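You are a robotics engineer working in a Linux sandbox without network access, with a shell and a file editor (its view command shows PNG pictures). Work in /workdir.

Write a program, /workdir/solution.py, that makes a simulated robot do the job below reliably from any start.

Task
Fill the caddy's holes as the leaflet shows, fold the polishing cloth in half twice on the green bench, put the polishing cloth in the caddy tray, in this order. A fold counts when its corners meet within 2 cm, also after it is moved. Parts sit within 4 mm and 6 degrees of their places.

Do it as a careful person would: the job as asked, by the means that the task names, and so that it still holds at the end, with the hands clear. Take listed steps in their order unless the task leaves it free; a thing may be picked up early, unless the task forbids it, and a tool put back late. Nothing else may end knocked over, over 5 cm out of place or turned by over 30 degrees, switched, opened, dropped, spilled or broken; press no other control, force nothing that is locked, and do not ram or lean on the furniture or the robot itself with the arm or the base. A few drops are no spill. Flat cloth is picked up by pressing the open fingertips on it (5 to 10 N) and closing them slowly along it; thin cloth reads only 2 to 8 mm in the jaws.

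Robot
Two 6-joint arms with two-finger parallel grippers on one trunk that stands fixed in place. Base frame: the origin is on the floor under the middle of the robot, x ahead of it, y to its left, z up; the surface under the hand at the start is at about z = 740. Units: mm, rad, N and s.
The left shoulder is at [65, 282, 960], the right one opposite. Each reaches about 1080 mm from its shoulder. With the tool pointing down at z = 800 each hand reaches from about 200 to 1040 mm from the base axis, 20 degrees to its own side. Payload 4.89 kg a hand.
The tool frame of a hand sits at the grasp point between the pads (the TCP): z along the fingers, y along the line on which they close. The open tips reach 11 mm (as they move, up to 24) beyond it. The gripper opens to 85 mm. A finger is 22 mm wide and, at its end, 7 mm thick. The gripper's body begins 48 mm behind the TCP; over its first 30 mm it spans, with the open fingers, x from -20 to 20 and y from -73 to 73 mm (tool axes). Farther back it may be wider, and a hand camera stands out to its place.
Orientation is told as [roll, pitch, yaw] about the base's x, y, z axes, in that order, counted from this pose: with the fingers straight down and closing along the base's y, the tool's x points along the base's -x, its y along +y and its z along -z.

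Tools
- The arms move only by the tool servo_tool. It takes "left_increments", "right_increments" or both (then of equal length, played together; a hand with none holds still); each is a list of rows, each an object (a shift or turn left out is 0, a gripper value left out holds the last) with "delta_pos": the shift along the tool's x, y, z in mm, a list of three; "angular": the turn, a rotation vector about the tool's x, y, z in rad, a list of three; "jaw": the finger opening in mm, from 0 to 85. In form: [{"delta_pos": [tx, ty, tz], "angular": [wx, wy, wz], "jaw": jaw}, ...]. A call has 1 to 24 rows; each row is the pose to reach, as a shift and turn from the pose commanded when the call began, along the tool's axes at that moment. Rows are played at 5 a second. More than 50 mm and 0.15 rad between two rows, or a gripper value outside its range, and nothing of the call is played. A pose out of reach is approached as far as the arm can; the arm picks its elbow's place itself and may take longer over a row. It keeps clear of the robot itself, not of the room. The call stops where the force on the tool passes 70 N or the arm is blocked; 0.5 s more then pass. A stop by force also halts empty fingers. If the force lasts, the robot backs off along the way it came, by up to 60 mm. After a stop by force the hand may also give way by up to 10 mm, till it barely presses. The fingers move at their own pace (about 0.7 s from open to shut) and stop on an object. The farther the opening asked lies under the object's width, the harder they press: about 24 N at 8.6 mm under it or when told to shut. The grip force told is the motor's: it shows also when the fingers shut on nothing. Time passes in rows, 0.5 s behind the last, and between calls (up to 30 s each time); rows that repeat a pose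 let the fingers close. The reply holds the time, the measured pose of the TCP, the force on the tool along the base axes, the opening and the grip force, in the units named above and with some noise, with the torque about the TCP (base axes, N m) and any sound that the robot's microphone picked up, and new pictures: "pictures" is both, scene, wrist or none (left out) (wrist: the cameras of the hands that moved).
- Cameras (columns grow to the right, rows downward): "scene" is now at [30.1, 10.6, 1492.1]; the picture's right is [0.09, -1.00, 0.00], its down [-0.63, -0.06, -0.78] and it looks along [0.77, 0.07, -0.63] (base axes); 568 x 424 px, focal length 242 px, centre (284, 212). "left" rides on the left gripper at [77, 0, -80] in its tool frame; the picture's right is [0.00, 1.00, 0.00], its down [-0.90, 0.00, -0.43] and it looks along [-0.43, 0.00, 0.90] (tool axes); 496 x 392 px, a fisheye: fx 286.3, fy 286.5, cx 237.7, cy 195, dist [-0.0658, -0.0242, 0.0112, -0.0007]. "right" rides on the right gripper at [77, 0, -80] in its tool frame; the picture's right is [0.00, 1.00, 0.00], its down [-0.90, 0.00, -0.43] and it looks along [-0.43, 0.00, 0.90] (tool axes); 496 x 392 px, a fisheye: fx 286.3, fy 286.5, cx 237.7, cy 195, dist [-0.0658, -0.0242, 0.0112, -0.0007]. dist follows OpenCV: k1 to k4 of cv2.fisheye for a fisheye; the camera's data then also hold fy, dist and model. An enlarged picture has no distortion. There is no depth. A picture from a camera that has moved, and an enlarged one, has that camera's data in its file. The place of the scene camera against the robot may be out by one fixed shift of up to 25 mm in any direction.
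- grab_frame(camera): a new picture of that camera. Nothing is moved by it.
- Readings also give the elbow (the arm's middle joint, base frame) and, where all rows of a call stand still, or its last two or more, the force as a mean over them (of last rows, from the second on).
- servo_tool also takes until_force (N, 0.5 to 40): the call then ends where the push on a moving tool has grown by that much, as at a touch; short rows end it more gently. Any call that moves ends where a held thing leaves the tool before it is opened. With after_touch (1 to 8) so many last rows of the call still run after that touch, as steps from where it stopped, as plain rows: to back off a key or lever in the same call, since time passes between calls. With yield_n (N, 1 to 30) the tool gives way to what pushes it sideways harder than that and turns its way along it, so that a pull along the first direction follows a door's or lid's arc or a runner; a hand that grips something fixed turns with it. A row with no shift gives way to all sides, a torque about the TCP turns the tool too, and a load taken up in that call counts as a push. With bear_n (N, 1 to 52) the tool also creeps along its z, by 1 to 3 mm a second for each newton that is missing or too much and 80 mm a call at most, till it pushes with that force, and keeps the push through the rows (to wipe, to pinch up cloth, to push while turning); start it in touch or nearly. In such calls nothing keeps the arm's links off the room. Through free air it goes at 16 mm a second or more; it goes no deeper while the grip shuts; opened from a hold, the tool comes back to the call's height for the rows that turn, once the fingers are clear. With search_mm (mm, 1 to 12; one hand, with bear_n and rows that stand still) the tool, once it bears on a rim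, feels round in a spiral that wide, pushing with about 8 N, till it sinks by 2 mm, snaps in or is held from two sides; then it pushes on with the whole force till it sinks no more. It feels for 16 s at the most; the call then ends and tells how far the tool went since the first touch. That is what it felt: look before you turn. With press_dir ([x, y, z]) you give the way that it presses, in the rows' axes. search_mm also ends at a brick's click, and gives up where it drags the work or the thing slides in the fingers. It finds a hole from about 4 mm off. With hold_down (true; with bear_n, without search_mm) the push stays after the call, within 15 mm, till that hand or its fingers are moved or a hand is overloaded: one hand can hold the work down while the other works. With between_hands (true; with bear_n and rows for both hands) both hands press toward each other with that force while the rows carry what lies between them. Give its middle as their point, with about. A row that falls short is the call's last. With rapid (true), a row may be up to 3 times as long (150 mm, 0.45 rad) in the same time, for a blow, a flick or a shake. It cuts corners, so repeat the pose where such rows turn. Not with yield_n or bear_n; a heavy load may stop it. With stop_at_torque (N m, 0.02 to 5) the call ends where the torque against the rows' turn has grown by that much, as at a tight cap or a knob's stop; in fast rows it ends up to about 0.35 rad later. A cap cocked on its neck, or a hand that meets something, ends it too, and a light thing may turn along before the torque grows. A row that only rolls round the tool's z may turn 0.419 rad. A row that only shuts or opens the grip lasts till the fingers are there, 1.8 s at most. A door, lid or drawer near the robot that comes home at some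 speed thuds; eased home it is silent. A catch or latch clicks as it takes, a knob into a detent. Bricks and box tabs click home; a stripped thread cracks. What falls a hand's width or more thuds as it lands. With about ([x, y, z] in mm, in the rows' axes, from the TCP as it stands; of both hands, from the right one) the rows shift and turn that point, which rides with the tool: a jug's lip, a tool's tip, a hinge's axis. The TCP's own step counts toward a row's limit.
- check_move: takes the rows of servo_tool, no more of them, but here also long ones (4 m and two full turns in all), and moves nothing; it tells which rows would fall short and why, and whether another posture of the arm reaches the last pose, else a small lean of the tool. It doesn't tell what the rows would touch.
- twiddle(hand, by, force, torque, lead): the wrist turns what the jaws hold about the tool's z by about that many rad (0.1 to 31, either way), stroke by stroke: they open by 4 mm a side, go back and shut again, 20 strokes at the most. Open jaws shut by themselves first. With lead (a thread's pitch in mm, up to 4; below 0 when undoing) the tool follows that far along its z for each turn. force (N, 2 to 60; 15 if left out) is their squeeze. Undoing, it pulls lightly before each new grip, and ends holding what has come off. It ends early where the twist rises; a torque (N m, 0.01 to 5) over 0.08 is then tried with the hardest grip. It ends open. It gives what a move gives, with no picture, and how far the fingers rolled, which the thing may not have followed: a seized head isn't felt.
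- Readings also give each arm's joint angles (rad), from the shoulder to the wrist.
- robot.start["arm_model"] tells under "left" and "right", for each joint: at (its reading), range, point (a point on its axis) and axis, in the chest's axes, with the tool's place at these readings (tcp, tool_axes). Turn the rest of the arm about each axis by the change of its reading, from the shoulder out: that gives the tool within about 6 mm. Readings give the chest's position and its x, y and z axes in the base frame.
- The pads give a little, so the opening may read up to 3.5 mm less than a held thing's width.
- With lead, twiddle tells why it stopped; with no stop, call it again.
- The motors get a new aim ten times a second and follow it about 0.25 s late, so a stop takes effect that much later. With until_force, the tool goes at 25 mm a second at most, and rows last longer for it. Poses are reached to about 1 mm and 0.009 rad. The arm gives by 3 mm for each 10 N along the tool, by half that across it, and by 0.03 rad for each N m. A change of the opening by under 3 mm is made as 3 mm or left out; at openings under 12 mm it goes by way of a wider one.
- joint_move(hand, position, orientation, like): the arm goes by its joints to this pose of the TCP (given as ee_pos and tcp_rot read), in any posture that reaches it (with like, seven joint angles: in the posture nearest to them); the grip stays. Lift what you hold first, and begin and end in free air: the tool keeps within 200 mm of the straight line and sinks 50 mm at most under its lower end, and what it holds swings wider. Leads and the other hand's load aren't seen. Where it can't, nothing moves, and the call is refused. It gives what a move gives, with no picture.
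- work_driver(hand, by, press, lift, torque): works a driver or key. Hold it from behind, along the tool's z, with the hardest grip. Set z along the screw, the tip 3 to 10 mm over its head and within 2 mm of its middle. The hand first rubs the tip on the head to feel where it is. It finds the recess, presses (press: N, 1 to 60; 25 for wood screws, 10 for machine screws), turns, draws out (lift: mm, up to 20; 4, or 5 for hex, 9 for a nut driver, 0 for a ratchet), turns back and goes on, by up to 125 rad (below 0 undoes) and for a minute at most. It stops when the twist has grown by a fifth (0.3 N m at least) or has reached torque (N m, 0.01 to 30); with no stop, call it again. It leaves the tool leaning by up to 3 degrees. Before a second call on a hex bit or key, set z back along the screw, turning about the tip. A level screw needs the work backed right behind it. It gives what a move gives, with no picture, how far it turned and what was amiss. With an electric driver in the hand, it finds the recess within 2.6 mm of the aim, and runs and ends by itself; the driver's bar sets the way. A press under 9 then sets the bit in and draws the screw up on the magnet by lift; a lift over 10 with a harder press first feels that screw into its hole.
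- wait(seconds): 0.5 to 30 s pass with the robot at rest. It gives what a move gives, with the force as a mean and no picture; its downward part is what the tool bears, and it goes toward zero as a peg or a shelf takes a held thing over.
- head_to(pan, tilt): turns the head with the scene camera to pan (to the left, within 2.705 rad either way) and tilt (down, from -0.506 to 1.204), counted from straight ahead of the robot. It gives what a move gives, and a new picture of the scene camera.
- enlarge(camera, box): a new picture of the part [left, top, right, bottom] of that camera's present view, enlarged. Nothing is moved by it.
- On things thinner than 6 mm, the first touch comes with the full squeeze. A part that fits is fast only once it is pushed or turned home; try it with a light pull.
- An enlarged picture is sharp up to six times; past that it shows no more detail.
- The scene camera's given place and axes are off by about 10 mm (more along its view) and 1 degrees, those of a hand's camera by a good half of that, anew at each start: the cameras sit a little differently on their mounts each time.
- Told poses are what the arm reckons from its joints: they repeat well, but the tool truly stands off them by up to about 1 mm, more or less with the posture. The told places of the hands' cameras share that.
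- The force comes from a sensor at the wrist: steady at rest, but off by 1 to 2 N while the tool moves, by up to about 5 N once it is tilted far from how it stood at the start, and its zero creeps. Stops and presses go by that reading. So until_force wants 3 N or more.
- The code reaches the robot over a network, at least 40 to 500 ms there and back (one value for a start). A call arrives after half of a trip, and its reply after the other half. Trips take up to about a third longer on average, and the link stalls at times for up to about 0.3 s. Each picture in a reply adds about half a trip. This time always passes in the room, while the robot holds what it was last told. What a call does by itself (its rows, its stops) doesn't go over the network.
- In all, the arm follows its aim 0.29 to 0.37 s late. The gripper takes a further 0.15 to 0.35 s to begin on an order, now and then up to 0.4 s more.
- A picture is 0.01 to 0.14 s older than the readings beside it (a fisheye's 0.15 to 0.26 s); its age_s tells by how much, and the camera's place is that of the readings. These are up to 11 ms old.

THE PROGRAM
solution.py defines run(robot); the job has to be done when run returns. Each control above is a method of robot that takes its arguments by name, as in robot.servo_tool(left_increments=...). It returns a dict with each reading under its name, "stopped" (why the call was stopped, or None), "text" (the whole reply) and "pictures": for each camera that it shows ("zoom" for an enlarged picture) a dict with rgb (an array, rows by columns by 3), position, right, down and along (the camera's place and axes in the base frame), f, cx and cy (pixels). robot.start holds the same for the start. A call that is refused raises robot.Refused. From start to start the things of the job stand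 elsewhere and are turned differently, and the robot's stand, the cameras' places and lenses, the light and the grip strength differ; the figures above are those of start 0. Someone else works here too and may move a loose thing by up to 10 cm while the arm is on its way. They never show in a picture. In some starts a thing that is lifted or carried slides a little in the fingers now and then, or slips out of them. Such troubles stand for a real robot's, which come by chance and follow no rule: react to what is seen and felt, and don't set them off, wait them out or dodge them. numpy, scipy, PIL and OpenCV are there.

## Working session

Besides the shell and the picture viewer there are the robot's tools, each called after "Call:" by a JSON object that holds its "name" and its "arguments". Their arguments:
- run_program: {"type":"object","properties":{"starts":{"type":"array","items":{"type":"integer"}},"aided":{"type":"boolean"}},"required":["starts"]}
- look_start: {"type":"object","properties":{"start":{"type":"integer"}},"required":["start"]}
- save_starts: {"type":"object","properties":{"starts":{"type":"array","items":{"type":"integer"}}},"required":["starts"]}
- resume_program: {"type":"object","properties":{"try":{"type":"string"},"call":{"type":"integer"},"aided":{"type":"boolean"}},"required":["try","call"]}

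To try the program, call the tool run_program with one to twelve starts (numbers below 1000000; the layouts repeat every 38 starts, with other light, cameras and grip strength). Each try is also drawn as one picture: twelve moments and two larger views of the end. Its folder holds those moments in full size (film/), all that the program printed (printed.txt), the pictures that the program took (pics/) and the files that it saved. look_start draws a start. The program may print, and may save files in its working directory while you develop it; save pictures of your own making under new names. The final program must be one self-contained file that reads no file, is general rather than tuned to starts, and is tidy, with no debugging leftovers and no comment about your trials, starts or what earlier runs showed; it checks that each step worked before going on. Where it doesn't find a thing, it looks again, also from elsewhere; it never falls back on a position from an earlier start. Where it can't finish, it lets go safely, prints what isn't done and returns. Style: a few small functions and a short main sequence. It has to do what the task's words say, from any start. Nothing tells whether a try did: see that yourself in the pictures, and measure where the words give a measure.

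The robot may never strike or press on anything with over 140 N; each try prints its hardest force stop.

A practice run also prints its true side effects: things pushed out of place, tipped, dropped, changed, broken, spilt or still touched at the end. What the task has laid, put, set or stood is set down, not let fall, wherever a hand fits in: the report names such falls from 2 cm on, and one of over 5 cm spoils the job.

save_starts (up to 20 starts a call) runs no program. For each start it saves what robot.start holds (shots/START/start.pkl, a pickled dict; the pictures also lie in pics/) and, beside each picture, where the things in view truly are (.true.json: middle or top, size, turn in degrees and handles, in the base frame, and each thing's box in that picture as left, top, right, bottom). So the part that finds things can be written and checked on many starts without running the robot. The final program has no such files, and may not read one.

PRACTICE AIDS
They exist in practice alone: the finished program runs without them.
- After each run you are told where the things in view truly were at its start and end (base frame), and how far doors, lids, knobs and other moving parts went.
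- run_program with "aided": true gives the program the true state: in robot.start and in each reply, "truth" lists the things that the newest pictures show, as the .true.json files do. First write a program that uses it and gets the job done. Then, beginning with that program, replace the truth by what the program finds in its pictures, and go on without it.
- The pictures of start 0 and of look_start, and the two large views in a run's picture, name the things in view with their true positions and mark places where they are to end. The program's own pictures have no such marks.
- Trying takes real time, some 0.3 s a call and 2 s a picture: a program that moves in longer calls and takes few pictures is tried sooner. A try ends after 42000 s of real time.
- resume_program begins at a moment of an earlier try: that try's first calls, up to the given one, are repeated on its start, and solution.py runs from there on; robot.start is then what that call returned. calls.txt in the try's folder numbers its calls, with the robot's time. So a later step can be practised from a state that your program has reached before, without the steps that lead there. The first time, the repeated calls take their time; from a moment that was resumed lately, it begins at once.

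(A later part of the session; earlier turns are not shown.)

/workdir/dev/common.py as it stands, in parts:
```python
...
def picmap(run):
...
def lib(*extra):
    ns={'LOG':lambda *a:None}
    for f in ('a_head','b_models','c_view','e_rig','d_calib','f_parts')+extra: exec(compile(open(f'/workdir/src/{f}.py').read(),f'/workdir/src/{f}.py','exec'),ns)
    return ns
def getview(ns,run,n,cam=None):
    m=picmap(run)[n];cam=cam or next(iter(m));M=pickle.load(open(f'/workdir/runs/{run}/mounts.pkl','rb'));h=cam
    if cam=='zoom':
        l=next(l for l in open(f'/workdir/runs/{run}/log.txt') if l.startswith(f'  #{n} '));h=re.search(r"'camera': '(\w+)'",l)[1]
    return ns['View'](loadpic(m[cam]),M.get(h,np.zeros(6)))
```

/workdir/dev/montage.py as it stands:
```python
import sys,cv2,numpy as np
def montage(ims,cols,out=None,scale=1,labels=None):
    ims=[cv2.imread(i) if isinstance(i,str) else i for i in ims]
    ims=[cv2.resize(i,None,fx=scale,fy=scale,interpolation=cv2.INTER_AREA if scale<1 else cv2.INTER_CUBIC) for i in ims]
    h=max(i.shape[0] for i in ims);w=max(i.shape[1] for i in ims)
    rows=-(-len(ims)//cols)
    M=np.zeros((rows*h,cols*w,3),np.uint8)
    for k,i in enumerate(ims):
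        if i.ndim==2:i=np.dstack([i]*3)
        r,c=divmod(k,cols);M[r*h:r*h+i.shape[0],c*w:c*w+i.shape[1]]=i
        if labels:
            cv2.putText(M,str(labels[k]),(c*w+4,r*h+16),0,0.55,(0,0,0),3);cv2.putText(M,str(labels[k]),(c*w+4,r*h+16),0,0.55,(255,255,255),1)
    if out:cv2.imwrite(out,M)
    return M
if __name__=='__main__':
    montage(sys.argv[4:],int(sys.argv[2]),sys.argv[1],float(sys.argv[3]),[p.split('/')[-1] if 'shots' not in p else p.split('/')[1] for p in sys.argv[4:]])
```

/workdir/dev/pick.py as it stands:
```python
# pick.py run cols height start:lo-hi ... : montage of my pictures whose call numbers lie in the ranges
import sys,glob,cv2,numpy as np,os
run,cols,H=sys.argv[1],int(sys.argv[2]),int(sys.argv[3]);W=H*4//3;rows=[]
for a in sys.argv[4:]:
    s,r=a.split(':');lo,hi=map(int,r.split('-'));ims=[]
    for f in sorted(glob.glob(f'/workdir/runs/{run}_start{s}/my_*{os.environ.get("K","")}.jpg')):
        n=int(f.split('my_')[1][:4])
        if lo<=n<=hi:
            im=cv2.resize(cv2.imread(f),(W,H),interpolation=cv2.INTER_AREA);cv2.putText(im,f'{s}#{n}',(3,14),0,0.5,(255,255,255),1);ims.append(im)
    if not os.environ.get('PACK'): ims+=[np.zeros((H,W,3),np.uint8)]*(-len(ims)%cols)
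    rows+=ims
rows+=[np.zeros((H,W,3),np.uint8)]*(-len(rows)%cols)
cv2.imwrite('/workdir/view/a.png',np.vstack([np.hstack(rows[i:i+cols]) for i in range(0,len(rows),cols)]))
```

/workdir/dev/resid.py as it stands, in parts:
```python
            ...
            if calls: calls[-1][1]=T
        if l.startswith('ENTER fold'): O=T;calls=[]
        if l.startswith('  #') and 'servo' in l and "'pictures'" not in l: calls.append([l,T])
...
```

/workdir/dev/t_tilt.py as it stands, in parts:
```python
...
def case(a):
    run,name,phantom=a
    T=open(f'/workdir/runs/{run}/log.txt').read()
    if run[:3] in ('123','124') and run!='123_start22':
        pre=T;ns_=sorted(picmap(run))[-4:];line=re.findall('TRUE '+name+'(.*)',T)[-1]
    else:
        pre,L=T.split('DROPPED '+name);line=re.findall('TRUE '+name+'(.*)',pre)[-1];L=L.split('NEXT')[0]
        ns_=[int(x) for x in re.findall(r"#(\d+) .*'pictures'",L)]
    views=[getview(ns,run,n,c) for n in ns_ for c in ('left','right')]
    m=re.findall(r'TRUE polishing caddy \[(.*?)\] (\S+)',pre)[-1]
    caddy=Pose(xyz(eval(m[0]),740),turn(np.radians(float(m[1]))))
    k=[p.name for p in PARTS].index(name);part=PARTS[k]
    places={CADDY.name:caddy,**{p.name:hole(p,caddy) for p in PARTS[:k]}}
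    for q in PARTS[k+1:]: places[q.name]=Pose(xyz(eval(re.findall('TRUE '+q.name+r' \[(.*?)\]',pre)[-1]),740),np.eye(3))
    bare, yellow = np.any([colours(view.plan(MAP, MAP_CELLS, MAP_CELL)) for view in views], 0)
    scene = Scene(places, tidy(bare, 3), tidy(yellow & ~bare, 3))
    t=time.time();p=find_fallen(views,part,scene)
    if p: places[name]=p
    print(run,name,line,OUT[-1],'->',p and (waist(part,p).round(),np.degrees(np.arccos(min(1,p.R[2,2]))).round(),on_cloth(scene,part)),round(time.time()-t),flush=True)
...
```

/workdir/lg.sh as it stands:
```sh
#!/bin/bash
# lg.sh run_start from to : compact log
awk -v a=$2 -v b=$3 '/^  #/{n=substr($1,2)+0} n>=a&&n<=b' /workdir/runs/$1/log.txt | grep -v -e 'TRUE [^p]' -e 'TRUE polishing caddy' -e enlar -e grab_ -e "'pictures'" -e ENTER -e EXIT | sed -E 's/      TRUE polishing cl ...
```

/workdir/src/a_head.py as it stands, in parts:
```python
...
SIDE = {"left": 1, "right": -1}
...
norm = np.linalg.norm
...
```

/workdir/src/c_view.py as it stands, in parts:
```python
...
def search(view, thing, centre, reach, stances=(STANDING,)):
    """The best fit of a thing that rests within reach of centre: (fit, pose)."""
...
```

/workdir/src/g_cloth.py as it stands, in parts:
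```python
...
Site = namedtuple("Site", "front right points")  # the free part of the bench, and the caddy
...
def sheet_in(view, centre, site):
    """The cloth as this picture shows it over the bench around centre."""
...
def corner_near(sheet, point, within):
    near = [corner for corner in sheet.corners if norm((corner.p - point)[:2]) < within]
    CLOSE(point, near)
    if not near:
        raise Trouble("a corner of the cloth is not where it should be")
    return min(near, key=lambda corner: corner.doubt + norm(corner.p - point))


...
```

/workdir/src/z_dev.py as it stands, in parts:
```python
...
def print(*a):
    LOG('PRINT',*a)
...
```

```bash
cd /workdir; ls runs/116_start160/ | grep my_ | awk -F_ '{n=substr($2,1,4)+0} n>=938' | tr '\n' ' '; PACK=1 K='[sc]' python3 dev/pick.py 116 5 260 160:955-1048; ./lg.sh 116_start160 955 1048 | grep -E '^   T|ENTER|FOLDED|LAID|FREE|CLOSE' | cut -c1-120 | uniq | head -60
```

```text
my_0938_84c.jpg my_0938_85c.jpg my_0940_86c.jpg my_0940_87c.jpg my_0946_88c.jpg my_0946_89c.jpg my_0963_90c.jpg my_0963_91c.jpg my_0965_92c.jpg my_0965_93c.jpg my_0976s.jpg my_0983s.jpg my_0985_94c.jpg my_0985_95c.jpg my_0991_96c.jpg my_0991_97c.jpg my_1004_98c.jpg my_1004_99c.jpg my_1006_100c.jpg my_1006_101c.jpg my_1019s.jpg my_1026s.jpg my_1048s.jpg    T 714,243,750 | 516,246,755 | 515,-48,738 | 752,-42,747
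   T 714,243,750 | 516,246,755 | 515,-48,740 | 752,-42,747
   T 714,243,750 | 516,246,755 | 516,-49,746 | 752,-42,747
   T 711,244,749 | 512,245,751 | 514,-48,745 | 752,-42,747
   T 560,228,804 | 553,217,1082 | 552,-70,1078 | 585,-57,787
   T 531,324,747 | 668,268,969 | 523,17,967 | 533,45,674
   T 715,246,751 | 808,188,909 | 663,-63,906 | 560,0,746
CLOSE [707 253] (705,237) d20 off[ 13. 114.]
CLOSE [558  -4.2] (562,2) d1 off[  2. 120.]
FREE [  6.  133   2. ] [  -0.2 -141    2. ]
   T 716,246,753 | 743,220,809 | 594,-29,806 | 560,0,746
   T 716,246,753 | 743,220,810 | 594,-29,806 | 560,0,746
CLOSE [710 246] (711,235) d26 off[12. 35.]
CLOSE [556  -7.4] (564,1) d10 off[ 4. 42.]
FREE [  6.3 138   2. ] [   2.3 -137    2. ]
   T 716,246,746 | 711,237,766 | 563,-6,764 | 560,0,746
   T 712,247,741 | 708,239,766 | 562,-7,758 | 560,0,746
   T 714,247,743 | 707,240,766 | 563,-9,755 | 560,0,746
   T 713,247,746 | 704,246,745 | 560,-8,742 | 560,-1,744
LAID -5,150,6 | -12,144,5 | 1,-148,2 | -2,-142,4
   T 713,249,740 | 702,247,744 | 560,-9,742 | 559,-1,741
   T 713,249,740 | 701,247,743 | 561,-9,741 | 560,-1,740
   T 713,248,741 | 700,248,743 | 560,-9,741 | 560,-1,742
FOLDED 297 -5,150,1 | -16,144,3 | 2,-149,1 | -2,-142,2
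   T 713,248,741 | 700,248,743 | 561,-9,741 | 560,-1,743
   T 854,169,742 | 847,180,743 | 555,162,741 | 562,167,743
   T 854,169,741 | 847,180,743 | 555,162,741 | 562,167,743
CLOSE [555 167] (557,161) d24 off[2. 8.]
CLOSE [562  19] (568,22) d0 off[141. 145.]
FREE [ 1.8 67  2. ] [  5.  -72   2. ]
   T 854,169,741 | 847,180,743 | 555,162,742 | 562,167,743
   T 807,159,744 | 800,171,746 | 506,172,738 | 512,177,740
   T 807,159,744 | 800,170,745 | 506,172,736 | 512,177,739
CLOSE [513.  170] (508,168) d36 off[ 4. 10.]
CLOSE [513.   31] (508,35) d2 off[137. 142.]
   T 807,159,744 | 800,170,745 | 507,172,750 | 514,177,749
   T 807,159,744 | 800,170,745 | 505,171,753 | 513,177,749
   T 559,128,783 | 566,142,787 | 556,143,1085 | 556,149,1078
   T 609,127,741 | 629,137,741 | 695,94,974 | 697,100,967
   T 652,97,741 | 670,109,741 | 771,50,914 | 773,56,907
CLOSE [670 114] (672,107) d10 off[ 2. 22.]
CLOSE [595 -14] (595,-14) d12 off[125. 144.]
FREE [ 4.8 68  2. ] [ -0.7 -74   2. ]
   T 652,97,741 | 670,109,741 | 702,84,813 | 709,87,806
   T 652,97,741 | 670,109,741 | 703,84,813 | 709,87,807
CLOSE [672 109] (671,108) d1 off[ 2. 22.]
CLOSE [593 -16] (595,-15) d0 off[126. 145.]
FREE [-0.5 72  2. ] [  0.8 -72   2. ]
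   T 651,98,741 | 670,110,741 | 672,105,769 | 681,108,764
   T 650,98,741 | 670,110,741 | 669,107,766 | 679,108,762
   T 649,98,741 | 669,110,741 | 669,107,766 | 678,108,762
   T 649,98,741 | 668,110,741 | 665,107,744 | 669,108,742
LAID -14,52,1 | -4,72,1 | -5,68,4 | -2,71,2
   T 649,99,741 | 669,110,741 | 666,109,743 | 670,111,742
   T 649,99,741 | 669,110,741 | 666,109,742 | 671,111,741
   T 648,99,741 | 668,110,741 | 663,109,742 | 668,111,742
FOLDED 148 -15,52,1 | -4,72,1 | -8,69,2 | -4,73,2
   T 649,99,741 | 668,110,741 | 663,109,742 | 668,111,742
   T 649,99,741 | 668,110,741 | 664,109,742 | 668,111,742
   T 504,-5,737 | 505,18,729 | 501,12,740 | 501,17,738
```

View /workdir/view/a.png

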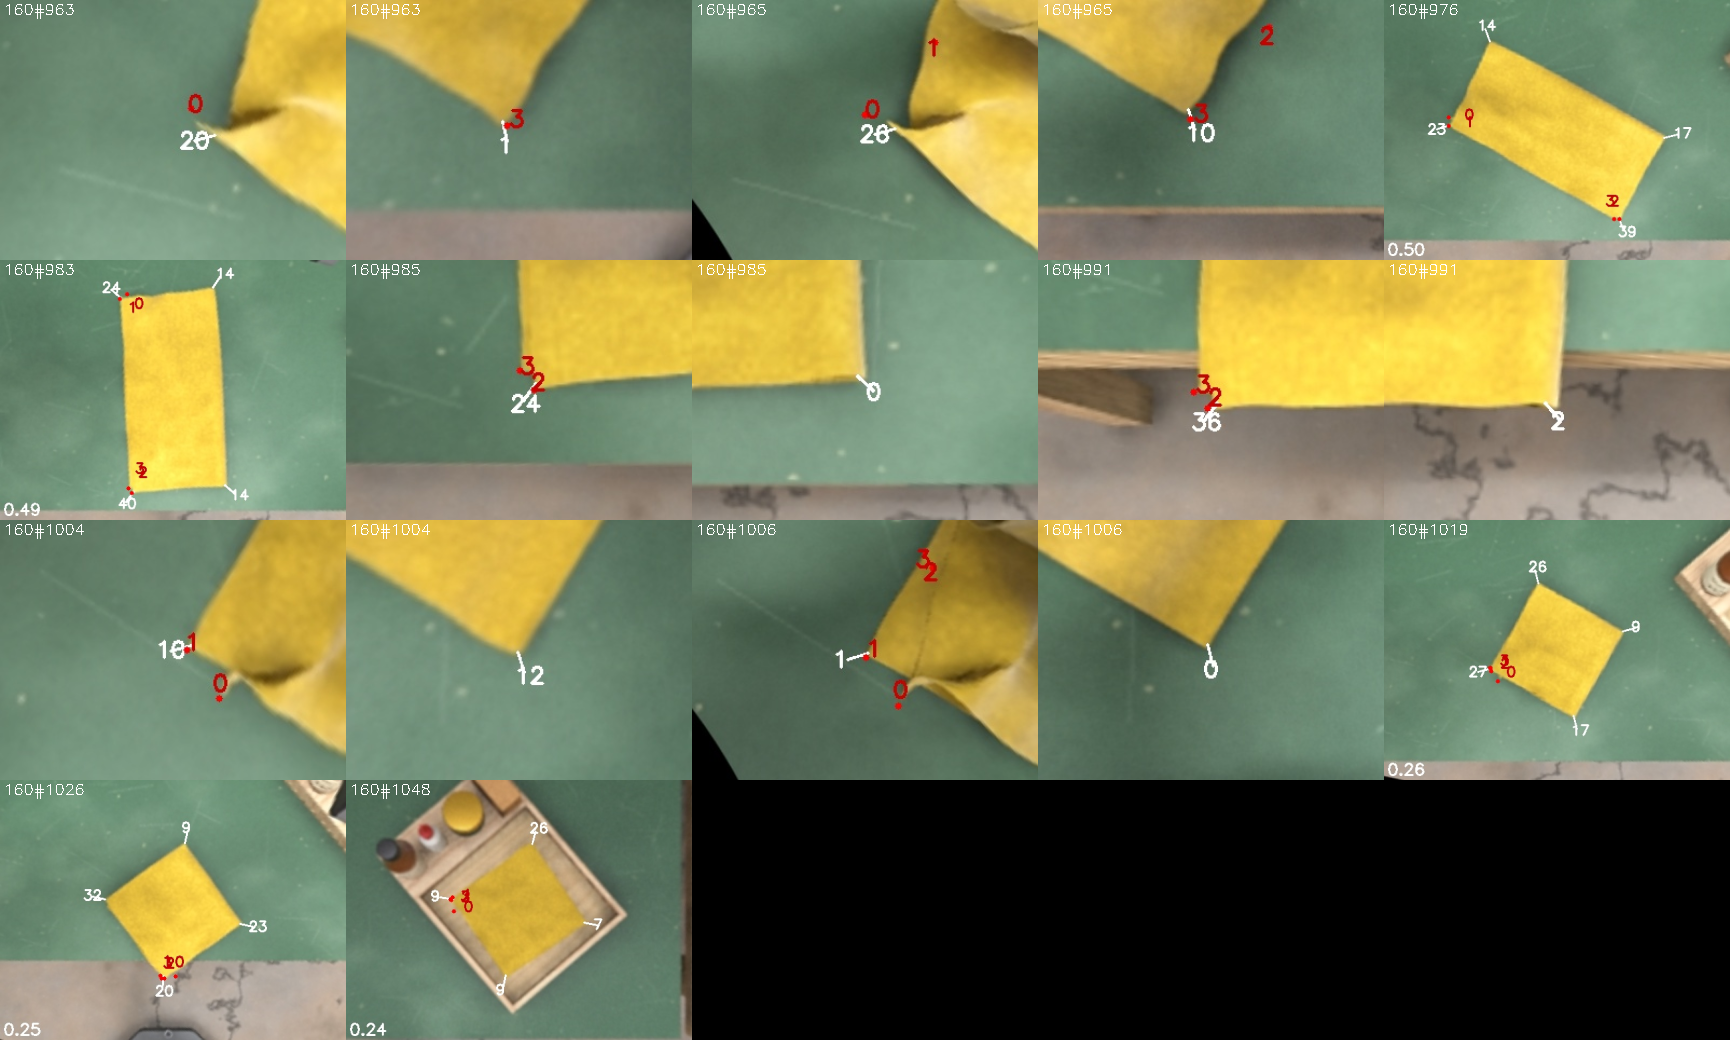

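```bash
cd /workdir/dev; cat > straight.py <<'E'
from common import *
import ast
ns=lib('g_cloth');ns['CLOSE']=lambda *a:None;globals().update(ns)
def rough(sheet,c,frame,side):
    i=norm(sheet.outline-c.p,axis=1).argmin();out=[]
    for sg in (-1,1):
        P=sheet.outline.take(i+sg*np.arange(4,60),0,mode='wrap')[:,:2]
        Q=P-P.mean(0);n=np.linalg.svd(Q)[2][1];out.append(np.ptp(Q@n))
    return out
rows=[];ims=[]
for f in sorted(sum([glob.glob(f'/workdir/runs/{r}_start*/log.txt') for r in sys.argv[1:]],[])):
    run=f.split('/')[-2];s=open(f).read();pm=picmap(run)
    for att in s.split('\nSITE')[1:]:
        w=att.split();site=Site(float(w[0]),float(w[1]),None)
        folds=att.split('ENTER fold')[1:];line=''
        if len(folds)<2 or 'FOLDED' not in folds[1]: continue
        for k,fo in enumerate(folds):
            fo0=fo.split('LAID')[0]
            n=int(re.findall(r"#(\d+) .*'pictures'",fo0)[-1])
            cl=re.findall(r'CLOSE \[.*?\] \((\S+?),(\S+?)\) d(\d+)',fo0)[-2:]
            C=np.array(ast.literal_eval(re.search(r'FOLDED \S+ (.*)',fo)[1]),float)
            g=lambda C:max(np.linalg.norm(p-q) for p in C for q in C)
            gaps=[g(C[C[:,1]>0]),g(C[C[:,1]<0])] if k==0 else [g(C)]
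            for (h,side),c in zip(SIDE.items(),cl):
                v=getview(ns,run,n,h);p=np.array([float(c[0]),float(c[1]),742]);sh=sheet_in(v,p,site);cc=corner_near(sh,p,20)
                r=rough(sh,cc,None,side);line+=f' {max(r):4.1f}/{cc.doubt:<3.0f}'
            line+=' g'+' '.join(f'{x:2.0f}' for x in gaps)+' |'
        C=np.array(ast.literal_eval(re.findall(r'cloth (\[\[.*?\]\])',att)[-1]),float)
        print(run.replace('_start','/'),line,f'{g(C):.0f}',flush=True)
E
timeout 570 python3 straight.py 105 114 116
```

```text
Traceback (most recent call last):
  File "/workdir/dev/straight.py", line 25, in <module>
    v=getview(ns,run,n,h);p=np.array([float(c[0]),float(c[1]),742]);sh=sheet_in(v,p,site);cc=corner_near(sh,p,20)
                                                                                             ~~~~~~~~~~~^^^^^^^^^
  File "/workdir/src/g_cloth.py", line 104, in corner_near
    raise Trouble("a corner of the cloth is not where it should be")
Trouble: a corner of the cloth is not where it should be
```

```bash
cd /workdir; ls; wc -l src/*.py; cat dev/final.py; cat build.sh
```

```text
__pycache__
build.sh
dev
last.sh
lg.sh
old
pics
runs
shots
solution.py
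src
start0
variant.txt
view
zl.sh
zs.sh
    75 src/a_head.py
    60 src/b_models.py
   145 src/c_view.py
    66 src/d_calib.py
    20 src/e1.py
    22 src/e2.py
   188 src/e_rig.py
    70 src/exp_base.py
   417 src/f_parts.py
   671 src/g_cloth.py
    17 src/x1.py
    20 src/x10.py
    10 src/x11.py
    21 src/x12.py
    17 src/x13.py
     4 src/x14.py
    19 src/x15.py
    19 src/x16.py
    14 src/x2.py
     8 src/x3.py
     9 src/x4.py
    13 src/x5.py
    15 src/x6.py
     6 src/x7.py
    18 src/x8.py
    12 src/x9.py
    35 src/x_base.py
    26 src/y_main.py
   101 src/z_dev.py
     2 src/z_light.py
  2120 total
# final.py [out]: the program without the development hooks
import re,sys,py_compile
s=''.join(open(f'/workdir/src/{n}.py').read() for n in 'a_head b_models c_view e_rig d_calib f_parts g_cloth y_main'.split())
s=re.sub(r'^ *\[?(LOG|SHEET|CLOSE|ZOOM|TIPS|PEER)\(.*\n','',s,flags=re.M)
assert not re.search(r'\b(LOG|SHEET|CLOSE|ZOOM|TIPS|PEER|_pickle)\b',s)
out=sys.argv[1] if len(sys.argv)>1 else '/workdir/solution.py'
open(out,'w').write(s);py_compile.compile(out,doraise=True);print(len(s.splitlines()),'lines; longest',max(map(len,s.splitlines())))
#!/bin/bash
# build.sh main.py -> development build
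cd /workdir; cat src/a_head.py src/b_models.py src/c_view.py src/e_rig.py src/d_calib.py src/f_parts.py "$@" src/z_dev.py > solution.py; python3 -m py_compile solution.py; date
```

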